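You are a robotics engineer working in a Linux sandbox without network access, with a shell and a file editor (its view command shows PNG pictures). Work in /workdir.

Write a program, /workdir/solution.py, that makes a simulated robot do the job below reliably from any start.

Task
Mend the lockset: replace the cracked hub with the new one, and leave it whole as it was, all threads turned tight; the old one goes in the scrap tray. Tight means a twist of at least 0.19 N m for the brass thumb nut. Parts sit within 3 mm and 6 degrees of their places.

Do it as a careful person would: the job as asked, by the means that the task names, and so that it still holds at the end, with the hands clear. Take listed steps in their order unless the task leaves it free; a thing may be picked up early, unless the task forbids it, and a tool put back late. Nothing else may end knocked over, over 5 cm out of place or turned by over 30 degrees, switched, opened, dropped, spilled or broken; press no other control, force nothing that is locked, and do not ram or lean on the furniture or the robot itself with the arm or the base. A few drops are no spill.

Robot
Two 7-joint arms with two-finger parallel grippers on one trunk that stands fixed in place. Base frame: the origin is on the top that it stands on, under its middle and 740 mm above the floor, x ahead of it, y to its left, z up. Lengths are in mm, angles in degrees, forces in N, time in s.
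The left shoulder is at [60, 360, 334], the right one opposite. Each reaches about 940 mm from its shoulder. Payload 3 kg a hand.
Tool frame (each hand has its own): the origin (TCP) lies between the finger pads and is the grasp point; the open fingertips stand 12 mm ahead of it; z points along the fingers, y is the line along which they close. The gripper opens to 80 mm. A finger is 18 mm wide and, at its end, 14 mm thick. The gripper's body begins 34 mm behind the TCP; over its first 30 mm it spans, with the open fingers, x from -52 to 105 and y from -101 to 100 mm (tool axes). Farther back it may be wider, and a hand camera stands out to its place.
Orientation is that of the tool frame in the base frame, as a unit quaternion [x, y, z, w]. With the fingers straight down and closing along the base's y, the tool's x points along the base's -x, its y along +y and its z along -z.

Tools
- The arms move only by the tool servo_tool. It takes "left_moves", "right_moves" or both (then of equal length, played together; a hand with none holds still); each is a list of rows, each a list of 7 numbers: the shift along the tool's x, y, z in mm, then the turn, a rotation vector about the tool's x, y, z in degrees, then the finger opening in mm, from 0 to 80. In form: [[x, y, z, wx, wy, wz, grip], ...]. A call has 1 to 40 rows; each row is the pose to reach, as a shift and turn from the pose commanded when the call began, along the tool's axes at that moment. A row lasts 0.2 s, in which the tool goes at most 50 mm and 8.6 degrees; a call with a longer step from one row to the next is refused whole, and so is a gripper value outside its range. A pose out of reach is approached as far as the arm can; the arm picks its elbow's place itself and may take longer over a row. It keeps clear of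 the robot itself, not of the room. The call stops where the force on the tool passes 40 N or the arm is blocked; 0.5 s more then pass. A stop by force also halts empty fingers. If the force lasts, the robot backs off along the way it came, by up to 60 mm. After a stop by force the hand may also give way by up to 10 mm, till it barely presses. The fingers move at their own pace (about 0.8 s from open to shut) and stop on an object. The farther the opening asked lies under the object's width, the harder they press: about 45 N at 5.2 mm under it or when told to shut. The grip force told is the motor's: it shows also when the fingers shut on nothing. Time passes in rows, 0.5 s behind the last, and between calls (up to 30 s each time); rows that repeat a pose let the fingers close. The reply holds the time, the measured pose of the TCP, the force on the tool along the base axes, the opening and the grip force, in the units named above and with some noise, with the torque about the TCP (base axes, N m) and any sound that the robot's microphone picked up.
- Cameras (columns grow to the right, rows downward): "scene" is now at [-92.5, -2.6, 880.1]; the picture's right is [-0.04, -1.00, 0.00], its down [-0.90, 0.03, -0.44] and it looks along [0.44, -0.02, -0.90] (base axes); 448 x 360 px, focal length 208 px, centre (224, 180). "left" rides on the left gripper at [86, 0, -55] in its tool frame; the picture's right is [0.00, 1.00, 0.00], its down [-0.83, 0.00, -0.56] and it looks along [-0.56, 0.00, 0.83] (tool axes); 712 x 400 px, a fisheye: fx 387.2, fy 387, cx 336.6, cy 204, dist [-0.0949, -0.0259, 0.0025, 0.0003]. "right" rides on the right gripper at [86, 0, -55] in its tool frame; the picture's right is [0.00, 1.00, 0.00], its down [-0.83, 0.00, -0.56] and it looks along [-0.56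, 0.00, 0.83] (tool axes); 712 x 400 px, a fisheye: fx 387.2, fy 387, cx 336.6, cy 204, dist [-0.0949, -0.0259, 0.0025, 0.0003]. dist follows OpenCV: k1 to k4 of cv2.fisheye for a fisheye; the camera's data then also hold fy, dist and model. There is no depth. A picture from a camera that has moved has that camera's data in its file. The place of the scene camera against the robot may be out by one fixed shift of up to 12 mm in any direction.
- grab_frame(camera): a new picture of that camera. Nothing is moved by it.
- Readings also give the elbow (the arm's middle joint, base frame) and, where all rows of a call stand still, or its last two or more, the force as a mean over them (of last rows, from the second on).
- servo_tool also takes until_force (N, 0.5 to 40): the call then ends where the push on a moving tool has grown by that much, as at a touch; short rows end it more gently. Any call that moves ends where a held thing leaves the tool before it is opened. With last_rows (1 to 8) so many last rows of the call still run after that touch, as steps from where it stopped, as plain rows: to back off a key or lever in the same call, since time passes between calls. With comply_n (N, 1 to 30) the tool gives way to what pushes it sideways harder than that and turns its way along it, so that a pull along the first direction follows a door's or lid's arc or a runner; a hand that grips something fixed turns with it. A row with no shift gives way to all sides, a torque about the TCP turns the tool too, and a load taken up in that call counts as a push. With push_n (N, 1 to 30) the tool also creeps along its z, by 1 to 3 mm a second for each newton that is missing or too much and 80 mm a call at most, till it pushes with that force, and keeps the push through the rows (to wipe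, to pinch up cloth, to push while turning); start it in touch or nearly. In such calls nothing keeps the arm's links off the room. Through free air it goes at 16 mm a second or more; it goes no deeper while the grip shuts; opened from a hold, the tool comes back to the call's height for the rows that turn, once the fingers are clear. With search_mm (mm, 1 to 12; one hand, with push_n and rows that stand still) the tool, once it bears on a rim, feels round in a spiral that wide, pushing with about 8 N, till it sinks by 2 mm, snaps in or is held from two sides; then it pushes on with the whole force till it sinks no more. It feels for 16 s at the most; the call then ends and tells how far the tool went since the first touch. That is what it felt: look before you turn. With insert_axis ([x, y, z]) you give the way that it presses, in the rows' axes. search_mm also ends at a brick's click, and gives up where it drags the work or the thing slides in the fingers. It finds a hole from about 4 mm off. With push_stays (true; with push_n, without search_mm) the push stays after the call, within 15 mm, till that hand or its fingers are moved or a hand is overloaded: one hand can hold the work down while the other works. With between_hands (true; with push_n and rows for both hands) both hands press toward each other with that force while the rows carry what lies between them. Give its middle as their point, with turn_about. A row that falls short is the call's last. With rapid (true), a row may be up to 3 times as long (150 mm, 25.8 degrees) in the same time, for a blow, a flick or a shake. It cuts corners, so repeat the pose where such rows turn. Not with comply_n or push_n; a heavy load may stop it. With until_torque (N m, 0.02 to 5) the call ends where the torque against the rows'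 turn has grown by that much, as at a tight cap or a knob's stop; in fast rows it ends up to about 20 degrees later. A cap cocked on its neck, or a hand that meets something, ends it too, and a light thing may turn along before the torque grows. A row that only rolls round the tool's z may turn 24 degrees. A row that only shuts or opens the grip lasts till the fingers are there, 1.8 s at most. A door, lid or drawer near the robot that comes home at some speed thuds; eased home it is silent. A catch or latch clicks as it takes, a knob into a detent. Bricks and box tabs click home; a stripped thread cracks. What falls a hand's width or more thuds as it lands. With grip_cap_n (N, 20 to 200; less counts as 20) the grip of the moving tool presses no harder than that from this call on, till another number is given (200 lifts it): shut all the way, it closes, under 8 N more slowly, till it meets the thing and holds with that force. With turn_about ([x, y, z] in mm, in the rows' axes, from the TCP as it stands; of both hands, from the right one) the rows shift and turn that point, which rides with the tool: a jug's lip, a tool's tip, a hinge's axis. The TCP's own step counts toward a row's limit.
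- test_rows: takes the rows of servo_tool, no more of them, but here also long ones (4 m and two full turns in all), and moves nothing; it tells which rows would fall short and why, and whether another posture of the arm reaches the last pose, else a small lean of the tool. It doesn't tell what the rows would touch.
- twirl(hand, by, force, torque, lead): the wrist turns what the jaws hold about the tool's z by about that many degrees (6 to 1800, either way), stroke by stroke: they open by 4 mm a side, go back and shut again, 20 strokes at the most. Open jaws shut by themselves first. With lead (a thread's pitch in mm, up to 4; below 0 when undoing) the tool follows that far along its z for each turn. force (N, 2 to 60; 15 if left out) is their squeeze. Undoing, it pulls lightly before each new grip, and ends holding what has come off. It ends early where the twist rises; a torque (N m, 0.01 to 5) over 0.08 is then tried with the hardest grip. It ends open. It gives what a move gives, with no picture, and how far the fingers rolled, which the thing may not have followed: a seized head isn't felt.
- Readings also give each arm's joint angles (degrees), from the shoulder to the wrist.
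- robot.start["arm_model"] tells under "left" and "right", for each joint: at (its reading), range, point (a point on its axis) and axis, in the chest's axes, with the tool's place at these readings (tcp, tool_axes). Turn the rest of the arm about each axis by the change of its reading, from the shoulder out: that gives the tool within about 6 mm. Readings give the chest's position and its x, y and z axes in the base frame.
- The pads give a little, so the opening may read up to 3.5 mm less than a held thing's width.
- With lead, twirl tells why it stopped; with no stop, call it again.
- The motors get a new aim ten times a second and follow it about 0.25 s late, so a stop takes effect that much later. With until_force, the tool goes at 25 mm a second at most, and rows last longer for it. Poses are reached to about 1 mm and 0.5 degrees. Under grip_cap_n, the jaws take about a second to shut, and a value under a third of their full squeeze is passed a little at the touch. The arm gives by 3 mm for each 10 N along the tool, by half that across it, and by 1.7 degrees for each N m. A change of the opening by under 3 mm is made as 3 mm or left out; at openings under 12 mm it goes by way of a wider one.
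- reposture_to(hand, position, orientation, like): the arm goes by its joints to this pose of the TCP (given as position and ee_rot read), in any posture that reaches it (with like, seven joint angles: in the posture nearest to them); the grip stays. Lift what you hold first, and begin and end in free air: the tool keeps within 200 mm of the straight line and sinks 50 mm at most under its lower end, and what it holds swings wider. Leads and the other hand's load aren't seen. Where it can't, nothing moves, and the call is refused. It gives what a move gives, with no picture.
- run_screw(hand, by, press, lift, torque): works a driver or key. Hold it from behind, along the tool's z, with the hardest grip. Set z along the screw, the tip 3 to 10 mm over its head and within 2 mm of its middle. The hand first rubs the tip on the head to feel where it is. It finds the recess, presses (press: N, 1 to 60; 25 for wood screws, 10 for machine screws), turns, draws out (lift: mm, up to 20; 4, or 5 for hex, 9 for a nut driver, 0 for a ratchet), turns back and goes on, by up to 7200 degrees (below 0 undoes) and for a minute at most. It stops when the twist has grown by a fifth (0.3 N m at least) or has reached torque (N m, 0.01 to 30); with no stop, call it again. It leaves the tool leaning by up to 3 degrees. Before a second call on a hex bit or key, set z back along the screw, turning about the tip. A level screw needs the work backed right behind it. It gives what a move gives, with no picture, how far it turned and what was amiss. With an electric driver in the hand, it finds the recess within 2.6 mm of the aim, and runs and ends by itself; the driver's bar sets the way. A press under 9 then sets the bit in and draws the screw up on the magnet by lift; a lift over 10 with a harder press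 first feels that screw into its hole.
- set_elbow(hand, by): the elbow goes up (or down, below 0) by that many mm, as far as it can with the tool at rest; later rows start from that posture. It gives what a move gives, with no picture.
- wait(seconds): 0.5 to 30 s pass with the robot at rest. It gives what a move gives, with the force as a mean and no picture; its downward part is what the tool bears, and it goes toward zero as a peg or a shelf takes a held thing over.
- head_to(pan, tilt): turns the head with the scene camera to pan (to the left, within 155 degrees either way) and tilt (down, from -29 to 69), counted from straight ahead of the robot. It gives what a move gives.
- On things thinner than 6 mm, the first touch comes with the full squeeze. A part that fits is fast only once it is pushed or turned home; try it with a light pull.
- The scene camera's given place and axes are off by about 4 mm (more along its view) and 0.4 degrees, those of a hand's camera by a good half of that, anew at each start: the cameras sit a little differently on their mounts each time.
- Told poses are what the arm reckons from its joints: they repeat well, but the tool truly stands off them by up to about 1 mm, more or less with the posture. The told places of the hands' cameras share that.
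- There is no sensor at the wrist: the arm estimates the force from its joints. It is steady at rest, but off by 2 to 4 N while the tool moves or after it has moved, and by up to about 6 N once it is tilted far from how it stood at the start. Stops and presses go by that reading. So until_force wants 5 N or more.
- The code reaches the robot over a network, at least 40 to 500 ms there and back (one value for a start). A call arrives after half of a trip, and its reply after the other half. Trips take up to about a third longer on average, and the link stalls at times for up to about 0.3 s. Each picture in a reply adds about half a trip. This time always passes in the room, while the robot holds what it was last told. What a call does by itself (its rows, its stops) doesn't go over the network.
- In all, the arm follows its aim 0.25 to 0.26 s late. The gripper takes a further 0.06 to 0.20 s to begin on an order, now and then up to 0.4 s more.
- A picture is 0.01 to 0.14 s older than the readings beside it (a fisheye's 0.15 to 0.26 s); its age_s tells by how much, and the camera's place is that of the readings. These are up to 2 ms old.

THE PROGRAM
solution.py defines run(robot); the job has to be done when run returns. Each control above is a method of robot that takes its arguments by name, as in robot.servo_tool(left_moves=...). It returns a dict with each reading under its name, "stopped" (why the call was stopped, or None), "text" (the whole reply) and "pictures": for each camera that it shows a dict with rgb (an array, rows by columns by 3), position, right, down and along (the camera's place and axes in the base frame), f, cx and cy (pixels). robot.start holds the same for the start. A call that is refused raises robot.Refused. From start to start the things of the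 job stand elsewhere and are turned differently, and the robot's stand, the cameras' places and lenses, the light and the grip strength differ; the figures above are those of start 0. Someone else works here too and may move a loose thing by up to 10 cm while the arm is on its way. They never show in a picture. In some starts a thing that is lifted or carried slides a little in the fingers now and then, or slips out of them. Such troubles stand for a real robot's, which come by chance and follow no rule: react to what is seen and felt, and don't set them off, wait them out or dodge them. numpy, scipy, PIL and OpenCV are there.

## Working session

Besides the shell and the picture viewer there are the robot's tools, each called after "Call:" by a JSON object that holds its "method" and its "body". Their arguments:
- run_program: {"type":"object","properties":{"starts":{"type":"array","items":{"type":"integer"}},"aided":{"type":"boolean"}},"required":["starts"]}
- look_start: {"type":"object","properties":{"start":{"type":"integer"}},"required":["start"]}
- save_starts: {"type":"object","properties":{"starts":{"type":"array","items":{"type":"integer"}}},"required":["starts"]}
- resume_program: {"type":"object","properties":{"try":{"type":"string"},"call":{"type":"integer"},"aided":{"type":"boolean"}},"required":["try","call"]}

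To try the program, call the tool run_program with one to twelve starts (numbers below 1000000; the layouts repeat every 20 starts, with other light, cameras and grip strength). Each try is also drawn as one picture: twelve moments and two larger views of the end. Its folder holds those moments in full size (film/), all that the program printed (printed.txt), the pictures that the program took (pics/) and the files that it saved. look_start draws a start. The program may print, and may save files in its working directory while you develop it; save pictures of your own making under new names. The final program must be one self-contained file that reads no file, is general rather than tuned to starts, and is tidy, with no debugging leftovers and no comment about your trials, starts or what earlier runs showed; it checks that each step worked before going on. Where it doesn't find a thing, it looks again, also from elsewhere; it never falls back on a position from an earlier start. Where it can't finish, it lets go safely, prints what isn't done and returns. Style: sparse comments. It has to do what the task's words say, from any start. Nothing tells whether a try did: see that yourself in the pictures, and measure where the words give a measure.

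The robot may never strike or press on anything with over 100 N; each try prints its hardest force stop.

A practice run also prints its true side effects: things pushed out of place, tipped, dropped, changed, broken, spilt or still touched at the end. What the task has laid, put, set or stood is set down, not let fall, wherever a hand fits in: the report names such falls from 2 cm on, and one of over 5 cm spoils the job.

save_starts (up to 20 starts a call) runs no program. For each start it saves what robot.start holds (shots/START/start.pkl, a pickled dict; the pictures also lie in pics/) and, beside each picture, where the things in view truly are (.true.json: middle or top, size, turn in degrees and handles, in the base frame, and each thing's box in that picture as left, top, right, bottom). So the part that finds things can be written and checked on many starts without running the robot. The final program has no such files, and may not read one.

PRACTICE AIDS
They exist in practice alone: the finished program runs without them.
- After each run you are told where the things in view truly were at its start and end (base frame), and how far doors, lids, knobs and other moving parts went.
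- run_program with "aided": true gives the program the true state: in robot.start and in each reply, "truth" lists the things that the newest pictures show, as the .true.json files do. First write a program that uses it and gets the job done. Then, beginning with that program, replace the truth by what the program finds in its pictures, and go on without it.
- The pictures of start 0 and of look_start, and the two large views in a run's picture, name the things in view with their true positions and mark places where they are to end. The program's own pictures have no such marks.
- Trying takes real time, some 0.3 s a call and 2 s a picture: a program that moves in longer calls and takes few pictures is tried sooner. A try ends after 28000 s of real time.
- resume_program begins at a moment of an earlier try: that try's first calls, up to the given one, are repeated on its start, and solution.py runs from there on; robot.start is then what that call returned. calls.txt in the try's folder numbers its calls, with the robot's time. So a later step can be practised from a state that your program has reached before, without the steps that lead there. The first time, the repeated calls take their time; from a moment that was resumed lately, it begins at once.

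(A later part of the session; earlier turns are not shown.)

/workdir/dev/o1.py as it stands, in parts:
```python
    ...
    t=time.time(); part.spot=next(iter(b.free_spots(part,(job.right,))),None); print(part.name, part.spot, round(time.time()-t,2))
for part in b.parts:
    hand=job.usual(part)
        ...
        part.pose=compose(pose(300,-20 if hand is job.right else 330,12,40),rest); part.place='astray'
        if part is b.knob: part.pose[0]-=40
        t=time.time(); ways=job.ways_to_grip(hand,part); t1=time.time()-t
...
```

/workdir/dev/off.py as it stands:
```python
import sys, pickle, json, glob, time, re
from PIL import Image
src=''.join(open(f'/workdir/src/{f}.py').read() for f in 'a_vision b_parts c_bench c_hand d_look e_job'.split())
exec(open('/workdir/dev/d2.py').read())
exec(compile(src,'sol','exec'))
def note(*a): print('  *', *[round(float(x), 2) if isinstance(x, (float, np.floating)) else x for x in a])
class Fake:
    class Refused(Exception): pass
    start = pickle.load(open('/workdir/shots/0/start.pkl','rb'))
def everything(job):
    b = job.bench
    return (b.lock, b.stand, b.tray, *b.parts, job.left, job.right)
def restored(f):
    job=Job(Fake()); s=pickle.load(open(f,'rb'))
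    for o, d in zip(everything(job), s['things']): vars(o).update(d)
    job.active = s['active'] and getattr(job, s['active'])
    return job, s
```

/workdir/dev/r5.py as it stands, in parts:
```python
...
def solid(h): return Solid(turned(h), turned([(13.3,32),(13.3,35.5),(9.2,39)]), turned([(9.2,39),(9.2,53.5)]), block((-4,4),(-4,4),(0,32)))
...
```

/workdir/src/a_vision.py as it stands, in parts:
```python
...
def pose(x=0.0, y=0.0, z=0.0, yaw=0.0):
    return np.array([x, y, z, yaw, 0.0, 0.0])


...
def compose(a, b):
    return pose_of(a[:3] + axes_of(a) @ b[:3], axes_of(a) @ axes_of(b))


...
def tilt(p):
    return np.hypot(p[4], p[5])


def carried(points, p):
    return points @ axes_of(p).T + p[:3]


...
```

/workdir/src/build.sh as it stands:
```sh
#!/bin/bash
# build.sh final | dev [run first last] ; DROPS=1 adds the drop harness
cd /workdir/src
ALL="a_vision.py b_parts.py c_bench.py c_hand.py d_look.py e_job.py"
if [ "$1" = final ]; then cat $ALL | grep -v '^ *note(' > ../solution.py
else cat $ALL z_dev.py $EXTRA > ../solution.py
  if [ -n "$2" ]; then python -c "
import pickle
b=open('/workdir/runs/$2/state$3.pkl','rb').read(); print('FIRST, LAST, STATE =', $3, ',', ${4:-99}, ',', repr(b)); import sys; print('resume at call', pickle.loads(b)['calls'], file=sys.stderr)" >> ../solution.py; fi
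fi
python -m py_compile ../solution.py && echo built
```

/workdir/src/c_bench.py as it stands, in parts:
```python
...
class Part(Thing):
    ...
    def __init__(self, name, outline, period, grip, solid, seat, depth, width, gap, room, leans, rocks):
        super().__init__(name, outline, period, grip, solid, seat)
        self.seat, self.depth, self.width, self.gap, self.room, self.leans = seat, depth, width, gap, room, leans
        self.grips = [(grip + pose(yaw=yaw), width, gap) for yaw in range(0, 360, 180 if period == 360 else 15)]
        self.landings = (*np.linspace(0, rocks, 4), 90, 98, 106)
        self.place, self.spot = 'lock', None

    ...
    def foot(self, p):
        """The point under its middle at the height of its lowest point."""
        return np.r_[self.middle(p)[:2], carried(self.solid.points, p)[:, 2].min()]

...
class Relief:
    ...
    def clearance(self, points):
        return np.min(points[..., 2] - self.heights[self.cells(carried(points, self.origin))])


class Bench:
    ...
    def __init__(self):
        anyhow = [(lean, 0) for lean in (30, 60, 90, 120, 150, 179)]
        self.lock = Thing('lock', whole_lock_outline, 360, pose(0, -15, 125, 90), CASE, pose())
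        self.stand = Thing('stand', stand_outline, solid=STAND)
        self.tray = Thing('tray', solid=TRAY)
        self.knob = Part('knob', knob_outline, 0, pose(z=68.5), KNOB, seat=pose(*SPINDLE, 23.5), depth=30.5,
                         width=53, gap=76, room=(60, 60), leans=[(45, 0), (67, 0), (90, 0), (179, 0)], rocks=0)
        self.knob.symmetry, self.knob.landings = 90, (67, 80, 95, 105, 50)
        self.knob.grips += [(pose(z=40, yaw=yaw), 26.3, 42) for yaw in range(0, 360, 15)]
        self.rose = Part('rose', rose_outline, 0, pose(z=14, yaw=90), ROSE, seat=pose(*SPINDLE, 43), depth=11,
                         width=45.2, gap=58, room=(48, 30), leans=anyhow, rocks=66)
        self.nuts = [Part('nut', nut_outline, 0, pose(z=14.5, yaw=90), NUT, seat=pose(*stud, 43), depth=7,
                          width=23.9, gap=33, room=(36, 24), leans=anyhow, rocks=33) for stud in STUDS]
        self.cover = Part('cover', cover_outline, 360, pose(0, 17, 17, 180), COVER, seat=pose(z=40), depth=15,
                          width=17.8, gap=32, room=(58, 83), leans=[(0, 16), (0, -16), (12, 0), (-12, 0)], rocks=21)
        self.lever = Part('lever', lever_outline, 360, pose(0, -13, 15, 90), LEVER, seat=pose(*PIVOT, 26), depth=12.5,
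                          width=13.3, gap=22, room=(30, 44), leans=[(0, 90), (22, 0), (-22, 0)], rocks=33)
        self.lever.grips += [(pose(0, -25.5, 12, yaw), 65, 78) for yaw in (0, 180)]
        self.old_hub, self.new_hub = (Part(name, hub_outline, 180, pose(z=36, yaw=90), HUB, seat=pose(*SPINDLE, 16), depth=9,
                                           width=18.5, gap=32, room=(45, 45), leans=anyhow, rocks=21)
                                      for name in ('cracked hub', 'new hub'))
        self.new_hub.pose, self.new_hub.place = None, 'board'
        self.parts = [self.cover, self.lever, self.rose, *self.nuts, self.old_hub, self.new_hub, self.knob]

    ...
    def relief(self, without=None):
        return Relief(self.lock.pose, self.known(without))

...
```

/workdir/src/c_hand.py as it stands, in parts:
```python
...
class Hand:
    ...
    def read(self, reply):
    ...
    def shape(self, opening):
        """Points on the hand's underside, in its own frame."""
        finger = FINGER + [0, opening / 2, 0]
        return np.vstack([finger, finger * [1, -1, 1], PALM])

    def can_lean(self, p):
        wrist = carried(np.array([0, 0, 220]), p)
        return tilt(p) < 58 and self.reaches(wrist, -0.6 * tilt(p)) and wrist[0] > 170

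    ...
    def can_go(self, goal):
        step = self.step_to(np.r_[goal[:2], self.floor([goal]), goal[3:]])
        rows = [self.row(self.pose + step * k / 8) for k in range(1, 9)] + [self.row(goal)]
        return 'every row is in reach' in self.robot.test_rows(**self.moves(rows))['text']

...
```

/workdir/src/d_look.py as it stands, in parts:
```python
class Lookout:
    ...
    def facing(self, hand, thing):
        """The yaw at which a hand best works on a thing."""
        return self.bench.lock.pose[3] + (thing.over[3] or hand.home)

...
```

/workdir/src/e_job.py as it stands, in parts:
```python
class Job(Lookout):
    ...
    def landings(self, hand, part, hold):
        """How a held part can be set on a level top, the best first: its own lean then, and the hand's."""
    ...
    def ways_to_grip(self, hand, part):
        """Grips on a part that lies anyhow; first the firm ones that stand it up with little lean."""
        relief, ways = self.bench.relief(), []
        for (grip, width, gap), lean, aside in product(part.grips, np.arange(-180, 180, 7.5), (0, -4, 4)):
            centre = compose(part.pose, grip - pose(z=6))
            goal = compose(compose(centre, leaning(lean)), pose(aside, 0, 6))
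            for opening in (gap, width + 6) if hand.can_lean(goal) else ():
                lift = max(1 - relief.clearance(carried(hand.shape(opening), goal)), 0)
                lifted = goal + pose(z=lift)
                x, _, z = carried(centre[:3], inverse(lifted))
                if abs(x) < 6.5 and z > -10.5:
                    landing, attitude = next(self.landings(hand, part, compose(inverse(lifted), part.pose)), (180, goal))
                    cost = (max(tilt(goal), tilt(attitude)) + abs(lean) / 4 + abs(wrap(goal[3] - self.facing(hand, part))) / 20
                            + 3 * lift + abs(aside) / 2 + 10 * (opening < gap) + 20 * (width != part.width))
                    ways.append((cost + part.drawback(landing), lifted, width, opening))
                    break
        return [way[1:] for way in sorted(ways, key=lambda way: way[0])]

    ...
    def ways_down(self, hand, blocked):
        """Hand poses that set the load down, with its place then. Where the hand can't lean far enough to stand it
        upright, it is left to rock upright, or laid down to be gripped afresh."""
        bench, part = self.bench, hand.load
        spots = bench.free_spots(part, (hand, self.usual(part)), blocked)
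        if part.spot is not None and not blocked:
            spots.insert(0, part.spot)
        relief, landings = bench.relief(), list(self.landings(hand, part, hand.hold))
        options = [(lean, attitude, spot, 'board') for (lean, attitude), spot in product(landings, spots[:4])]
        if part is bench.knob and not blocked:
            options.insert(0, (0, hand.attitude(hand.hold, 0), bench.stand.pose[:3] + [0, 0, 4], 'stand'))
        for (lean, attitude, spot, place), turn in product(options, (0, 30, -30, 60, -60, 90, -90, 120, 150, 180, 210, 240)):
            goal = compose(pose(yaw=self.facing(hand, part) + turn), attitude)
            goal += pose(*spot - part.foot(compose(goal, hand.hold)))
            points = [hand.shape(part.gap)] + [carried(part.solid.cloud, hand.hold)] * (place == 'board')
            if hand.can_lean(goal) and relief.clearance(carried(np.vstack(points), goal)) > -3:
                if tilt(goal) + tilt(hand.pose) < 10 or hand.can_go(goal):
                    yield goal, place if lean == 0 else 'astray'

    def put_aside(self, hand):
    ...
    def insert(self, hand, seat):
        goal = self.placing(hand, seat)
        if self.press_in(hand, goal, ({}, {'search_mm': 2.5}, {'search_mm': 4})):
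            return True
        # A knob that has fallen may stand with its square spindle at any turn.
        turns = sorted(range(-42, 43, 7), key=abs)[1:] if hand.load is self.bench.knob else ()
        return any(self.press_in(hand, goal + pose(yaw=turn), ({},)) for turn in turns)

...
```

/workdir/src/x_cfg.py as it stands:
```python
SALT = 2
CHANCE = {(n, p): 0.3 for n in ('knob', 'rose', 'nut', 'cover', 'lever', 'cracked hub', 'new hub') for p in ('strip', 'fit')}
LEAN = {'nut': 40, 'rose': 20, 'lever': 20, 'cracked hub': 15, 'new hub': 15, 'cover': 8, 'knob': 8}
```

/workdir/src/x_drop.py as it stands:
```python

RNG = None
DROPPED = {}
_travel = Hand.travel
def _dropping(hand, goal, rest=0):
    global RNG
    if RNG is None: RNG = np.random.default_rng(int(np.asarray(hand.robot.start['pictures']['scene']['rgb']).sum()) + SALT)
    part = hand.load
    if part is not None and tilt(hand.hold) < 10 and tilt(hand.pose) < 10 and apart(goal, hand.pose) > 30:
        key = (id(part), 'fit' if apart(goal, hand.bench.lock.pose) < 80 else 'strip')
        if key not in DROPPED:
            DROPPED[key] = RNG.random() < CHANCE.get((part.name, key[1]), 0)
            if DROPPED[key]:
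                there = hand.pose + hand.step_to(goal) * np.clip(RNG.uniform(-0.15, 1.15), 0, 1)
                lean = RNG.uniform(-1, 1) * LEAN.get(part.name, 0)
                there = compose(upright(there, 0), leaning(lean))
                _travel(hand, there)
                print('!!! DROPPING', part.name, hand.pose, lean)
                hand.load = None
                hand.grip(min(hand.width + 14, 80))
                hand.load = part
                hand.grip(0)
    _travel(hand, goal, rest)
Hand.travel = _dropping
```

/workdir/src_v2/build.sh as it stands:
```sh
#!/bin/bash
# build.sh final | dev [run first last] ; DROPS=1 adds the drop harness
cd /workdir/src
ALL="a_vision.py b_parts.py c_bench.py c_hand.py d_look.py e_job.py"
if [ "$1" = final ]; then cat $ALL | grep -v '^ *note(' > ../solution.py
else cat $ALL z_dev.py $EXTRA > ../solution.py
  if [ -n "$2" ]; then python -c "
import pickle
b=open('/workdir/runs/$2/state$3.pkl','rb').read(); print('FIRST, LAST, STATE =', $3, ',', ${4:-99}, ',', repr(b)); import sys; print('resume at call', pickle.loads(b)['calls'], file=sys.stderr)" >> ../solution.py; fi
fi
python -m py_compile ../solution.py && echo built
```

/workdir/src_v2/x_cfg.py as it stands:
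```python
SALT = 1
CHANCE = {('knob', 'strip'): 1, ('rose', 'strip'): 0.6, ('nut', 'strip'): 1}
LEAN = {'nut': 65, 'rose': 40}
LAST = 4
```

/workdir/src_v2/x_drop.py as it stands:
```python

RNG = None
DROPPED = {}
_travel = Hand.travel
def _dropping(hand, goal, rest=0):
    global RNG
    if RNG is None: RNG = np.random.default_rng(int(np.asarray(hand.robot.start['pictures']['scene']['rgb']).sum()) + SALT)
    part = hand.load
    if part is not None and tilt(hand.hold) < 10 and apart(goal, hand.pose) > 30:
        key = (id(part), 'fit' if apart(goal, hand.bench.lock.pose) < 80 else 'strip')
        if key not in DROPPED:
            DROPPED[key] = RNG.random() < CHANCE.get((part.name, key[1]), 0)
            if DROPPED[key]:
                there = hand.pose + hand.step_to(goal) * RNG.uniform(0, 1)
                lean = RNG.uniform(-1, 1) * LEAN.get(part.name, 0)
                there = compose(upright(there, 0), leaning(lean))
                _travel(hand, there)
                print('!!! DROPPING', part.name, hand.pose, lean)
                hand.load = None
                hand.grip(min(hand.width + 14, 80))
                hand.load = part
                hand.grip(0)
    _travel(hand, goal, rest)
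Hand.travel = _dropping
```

```bash
cd /workdir/src; python - <<'E'
def sub(f, a, b, n=1):
    s=open(f).read(); assert s.count(a)>=1, (f,a); open(f,'w').write(s.replace(a,b) if n==0 else s.replace(a,b,n))
sub('e_job.py','''                    ways.append((cost + part.drawback(landing), lifted, width, opening))
''','''                    cost += 0.6 * landing if landing <= part.rocks else 150 if landing < 110 else 300
                    ways.append((cost, lifted, width, opening))
''')
sub('e_job.py','''        relief, landings = bench.relief(), list(self.landings(hand, part, hand.hold))
        options = [(lean, attitude, spot, 'board') for (lean, attitude), spot in product(landings, spots[:4])]
        if part is bench.knob and not blocked:
            options.insert(0, (0, hand.attitude(hand.hold, 0), bench.stand.pose[:3] + [0, 0, 4], 'stand'))
        for (lean, attitude, spot, place), turn in product(options, (0, 30, -30, 60, -60, 90, -90, 120, 150, 180, 210, 240)):
            goal = compose(pose(yaw=self.facing(hand, part) + turn), attitude)
            goal += pose(*spot - part.foot(compose(goal, hand.hold)))
            points = [hand.shape(part.gap)] + [carried(part.solid.cloud, hand.hold)] * (place == 'board')
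            if hand.can_lean(goal) and relief.clearance(carried(np.vstack(points), goal)) > -3:
                if tilt(goal) + tilt(hand.pose) < 10 or hand.can_go(goal):
                    yield goal, place if lean == 0 else 'astray'
''','''        relief, stand = bench.relief(), [] if blocked or part is not bench.knob else [bench.stand.pose[:3] + [0, 0, 4]]
        for lean, attitude in self.landings(hand, part, hand.hold):
            place = 'astray' if lean else 'stand' if part is bench.knob else 'board'
            points = np.vstack([hand.shape(part.gap)] + [carried(part.solid.cloud, hand.hold)] * (place != 'stand'))
            for spot, turn in product(stand if place == 'stand' else spots[:4], sorted(range(-150, 181, 30), key=abs)):
                goal = compose(pose(yaw=self.facing(hand, part) + turn), attitude)
                goal += pose(*spot - part.foot(compose(goal, hand.hold)))
                if hand.can_lean(goal) and relief.clearance(carried(points, goal)) > -3:
                    if tilt(goal) + tilt(hand.pose) < 10 or hand.can_go(goal):
                        yield goal, place
''')
sub('c_bench.py','''        self.landings = (*np.linspace(0, rocks, 4), 90, 98, 106)''','''        self.rocks, self.landings = rocks, (*np.linspace(0, rocks, 4), 90, 98, 106)''')
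sub('c_bench.py','90, (67, 80, 95, 105, 50)','90, (0, 67, 80, 95, 105)')
sub('../dev/o1.py',"if part is b.knob: part.pose[0]-=40","if part is b.knob: part.pose[0]+=40")
sub('../dev/o1.py',"for part in b.parts:","for part in [b.cover,b.lever,b.rose,b.nuts[0],b.new_hub,b.knob]:")
E
cd ..; python dev/o1.py 2>&1 | cut -c1-190
```

```text
cover [201. 170.  12.] 0.07
lever [421. 170.  12.] 0.23
rose [325.  42.  12.] 0.19
nut [325. 290.  12.] 0.2
nut [429.  98.  12.] 0.23
cover [0. 0. 0.] 62 [ 289.07   -6.98   29.   -140.      0.      0.  ] 0.3 -> [201. 187.  29. 180.   0.   0.] board 0 0.1
cover [ 0.  0. 16.] 64 [ 290.23   -6.01   42.88 -140.     -5.46    6.51] 0.2 -> [200.05 187.    29.52 180.    -0.    -7.5 ] board 0 0.1
cover [  0.   0. -16.] 62 [ 287.92   -7.95   42.91 -140.      5.46   -6.51] 0.2 -> [201.95 187.    29.54 180.     0.     7.5 ] board 0 0.2
cover [ 0. 12.  0.] 67 [ 290.41   -8.58   47.76 -140.      9.19    7.71] 0.2 -> [201. 187.  29. 180.   0.   0.] board 0 0.2
cover [  0. -12.   0.] 54 [ 288.21   -5.95   40.69 -140.     -9.19   -7.71] 0.3 -> [201. 187.  29. 180.   0.   0.] board 0 0.2
lever [0. 0. 0.] 108 [291.95 -10.4   27.   130.     0.     0.  ] 0.4 -> [427.26 180.85  27.    60.     0.     0.  ] board 0 0.2
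lever [ 0.  0. 90.] 50 [299.43 -20.44  27.89  40.   -19.28  22.98] 0.3 -> [ 424.97  176.82   25.3  -120.    -23.38   13.5 ] astray 33 0.2
lever [ 0. 22.  0.] 67 [294.16 -13.04  42.55 130.    11.11   9.32] 0.4 -> [427.66 181.53  26.95  60.    -6.5    3.75] board 0 0.2
lever [  0. -22.   0.] 51 [290.9   -9.16  33.62 130.   -11.11  -9.32] 0.4 -> [426.87 180.17  26.95  60.     6.5   -3.75] board 0 0.2
rose [0. 0. 0.] 713 [300. -20.  26.  85.   0.   0.] 1.9 -> [325.  42.  26.  90.   0.   0.] board 0 0.2
rose [ 0. 30.  0.] 356 [301.5  -21.78  36.13 130.    11.49   9.64] 2.3 -> [325.78  40.66  25.8  -60.    12.99   7.5 ] board 0 0.3
rose [ 0. 60.  0.] 221 [302.79 -23.33  40.94 -50.    22.98  19.28] 1.8 -> [325.   39.   25.2  90.   30.   -0. ] board 0 0.2
rose [ 0. 90.  0.] 199 [303.34 -23.99  39.56 -50.    28.73  24.1 ] 1.7 -> [325.    39.54  33.13  90.    30.5   -0.  ] astray 22 0.3
rose [  0. 120.   0.] 195 [305.25 -26.26  34.87 -50.    28.73  24.1 ] 2.1 -> [325.    42.47  40.78  90.    38.5   -0.  ] astray 44 0.3
rose [  0. 150.   0.] 167 [303.23 -23.84  29.03 -50.    34.47  28.93] 2.1 -> [325.    39.64  40.75  90.    39.    -0.  ] astray 66 0.3
rose [  0. 179.   0.] 374 [299.73 -19.49  28.19 114.91 -34.77 -16.46] 2.2 -> [325.02  32.94  37.82  90.    36.5   -0.  ] astray 106 0.3
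nut [0. 0. 0.] 743 [300.  -20.   26.5  85.    0.    0. ] 2.2 -> [325.  290.   26.5  90.    0.    0. ] board 0 0.4
nut [ 0. 30.  0.] 198 [301.48 -21.76  28.87 130.    11.49   9.64] 1.8 -> [324.22 291.34  26.3  120.   -12.99  -7.5 ] board 0 0.3
nut [ 0. 60.  0.] 156 [302.76 -23.29  29.84 -50.    22.98  19.28] 1.7 -> [429.  239.   25.7  90.   30.   -0. ] board 0 0.3
nut [ 0. 90.  0.] 131 [303.31 -23.95  28.76 -50.    28.73  24.1 ] 1.6 -> [429.   239.52  27.84  90.    30.5   -0.  ] astray 22 0.2
nut [  0. 120.   0.] 166 [301.83 -22.18  30.93 130.    11.49   9.64] 1.6 -> [324.97 290.05  29.79 120.   -12.99  -7.5 ] astray 90 0.3
nut [  0. 150.   0.] 193 [302.41 -22.87  27.96 -50.    22.98  19.28] 2.0 -> [429.   240.5   29.19  90.    30.    -0.  ] astray 90 0.3
nut [  0. 179.   0.] 474 [299.03 -18.84  27.81 130.   -35.24 -29.57] 2.3 -> [429.   234.08  29.15  90.    29.    -0.  ] astray 106 0.4
new hub [0. 0. 0.] 875 [300. -20.  48.  85.   0.   0.] 2.7 -> [241. 314.  48.  90.   0.   0.] board 0 0.3
new hub [ 0. 30.  0.] 443 [304.53 -25.4   48.44 130.    11.49   9.64] 2.5 -> [240.22 315.34  47.8  120.   -12.99  -7.5 ] board 0 0.3
new hub [ 0. 60.  0.] 215 [308.05 -29.6   40.27 -50.    22.98  19.28] 2.3 -> [241.  311.   47.2  90.   30.   -0. ] board 0 0.3
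new hub [ 0. 90.  0.] 63 [307.38 -28.79  28.51 -50.    28.73  24.1 ] 2.1 -> [241.   309.8   45.57  90.    38.5   -0.  ] astray 14 0.3
new hub [  0. 120.   0.] 87 [307.12 -28.49  29.87 130.    11.49   9.64] 2.1 -> [241.   304.55  27.12  90.   -15.     0.  ] astray 90 0.3
new hub [  0. 150.   0.] NO GRIP
new hub [  0. 179.   0.] 233 [302.87 -17.74  28.52  39.66 -24.76  28.18] 2.6 -> [241.06 317.55  35.18  90.    36.5   -0.  ] astray 106 0.3
knob [0. 0. 0.] 530 [340.78 329.93  80.45  -5.     0.65   7.47] 4.1 -> [425.78 470.    84.45   0.     0.     7.5 ] stand 0 0.2
knob [ 0. 45.  0.] 337 [351.45 316.35  64.57 -50.    17.24  14.46] 4.4 -> [422.7  470.    84.04   0.     0.   -22.5 ] stand 0 0.2
knob [ 0. 67.  0.] 177 [355.31 311.76  44.89 -50.    28.34  23.78] 4.0 -> [422.  470.   83.7   0.    0.  -30. ] stand 0 0.2
knob [ 0. 90.  0.] 215 [356.84 309.94  42.81 -50.    34.47  28.93] 3.7 -> [421.33 472.12  82.74 -30.   -22.5  -38.97] stand 0 0.2
knob [  0. 179.   0.] 567 [343.83 329.45  35.61  -5.24   2.6   36.71] 4.4 -> [429.77 306.8   44.88 -60.   -32.48 -18.75] astray 105 0.2
```

```bash
cd /workdir/src; EXTRA="x_drop.py x_cfg.py" ./build.sh dev; python -m pyflakes ../solution.py 2>/dev/null | head
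```

```text
built
```

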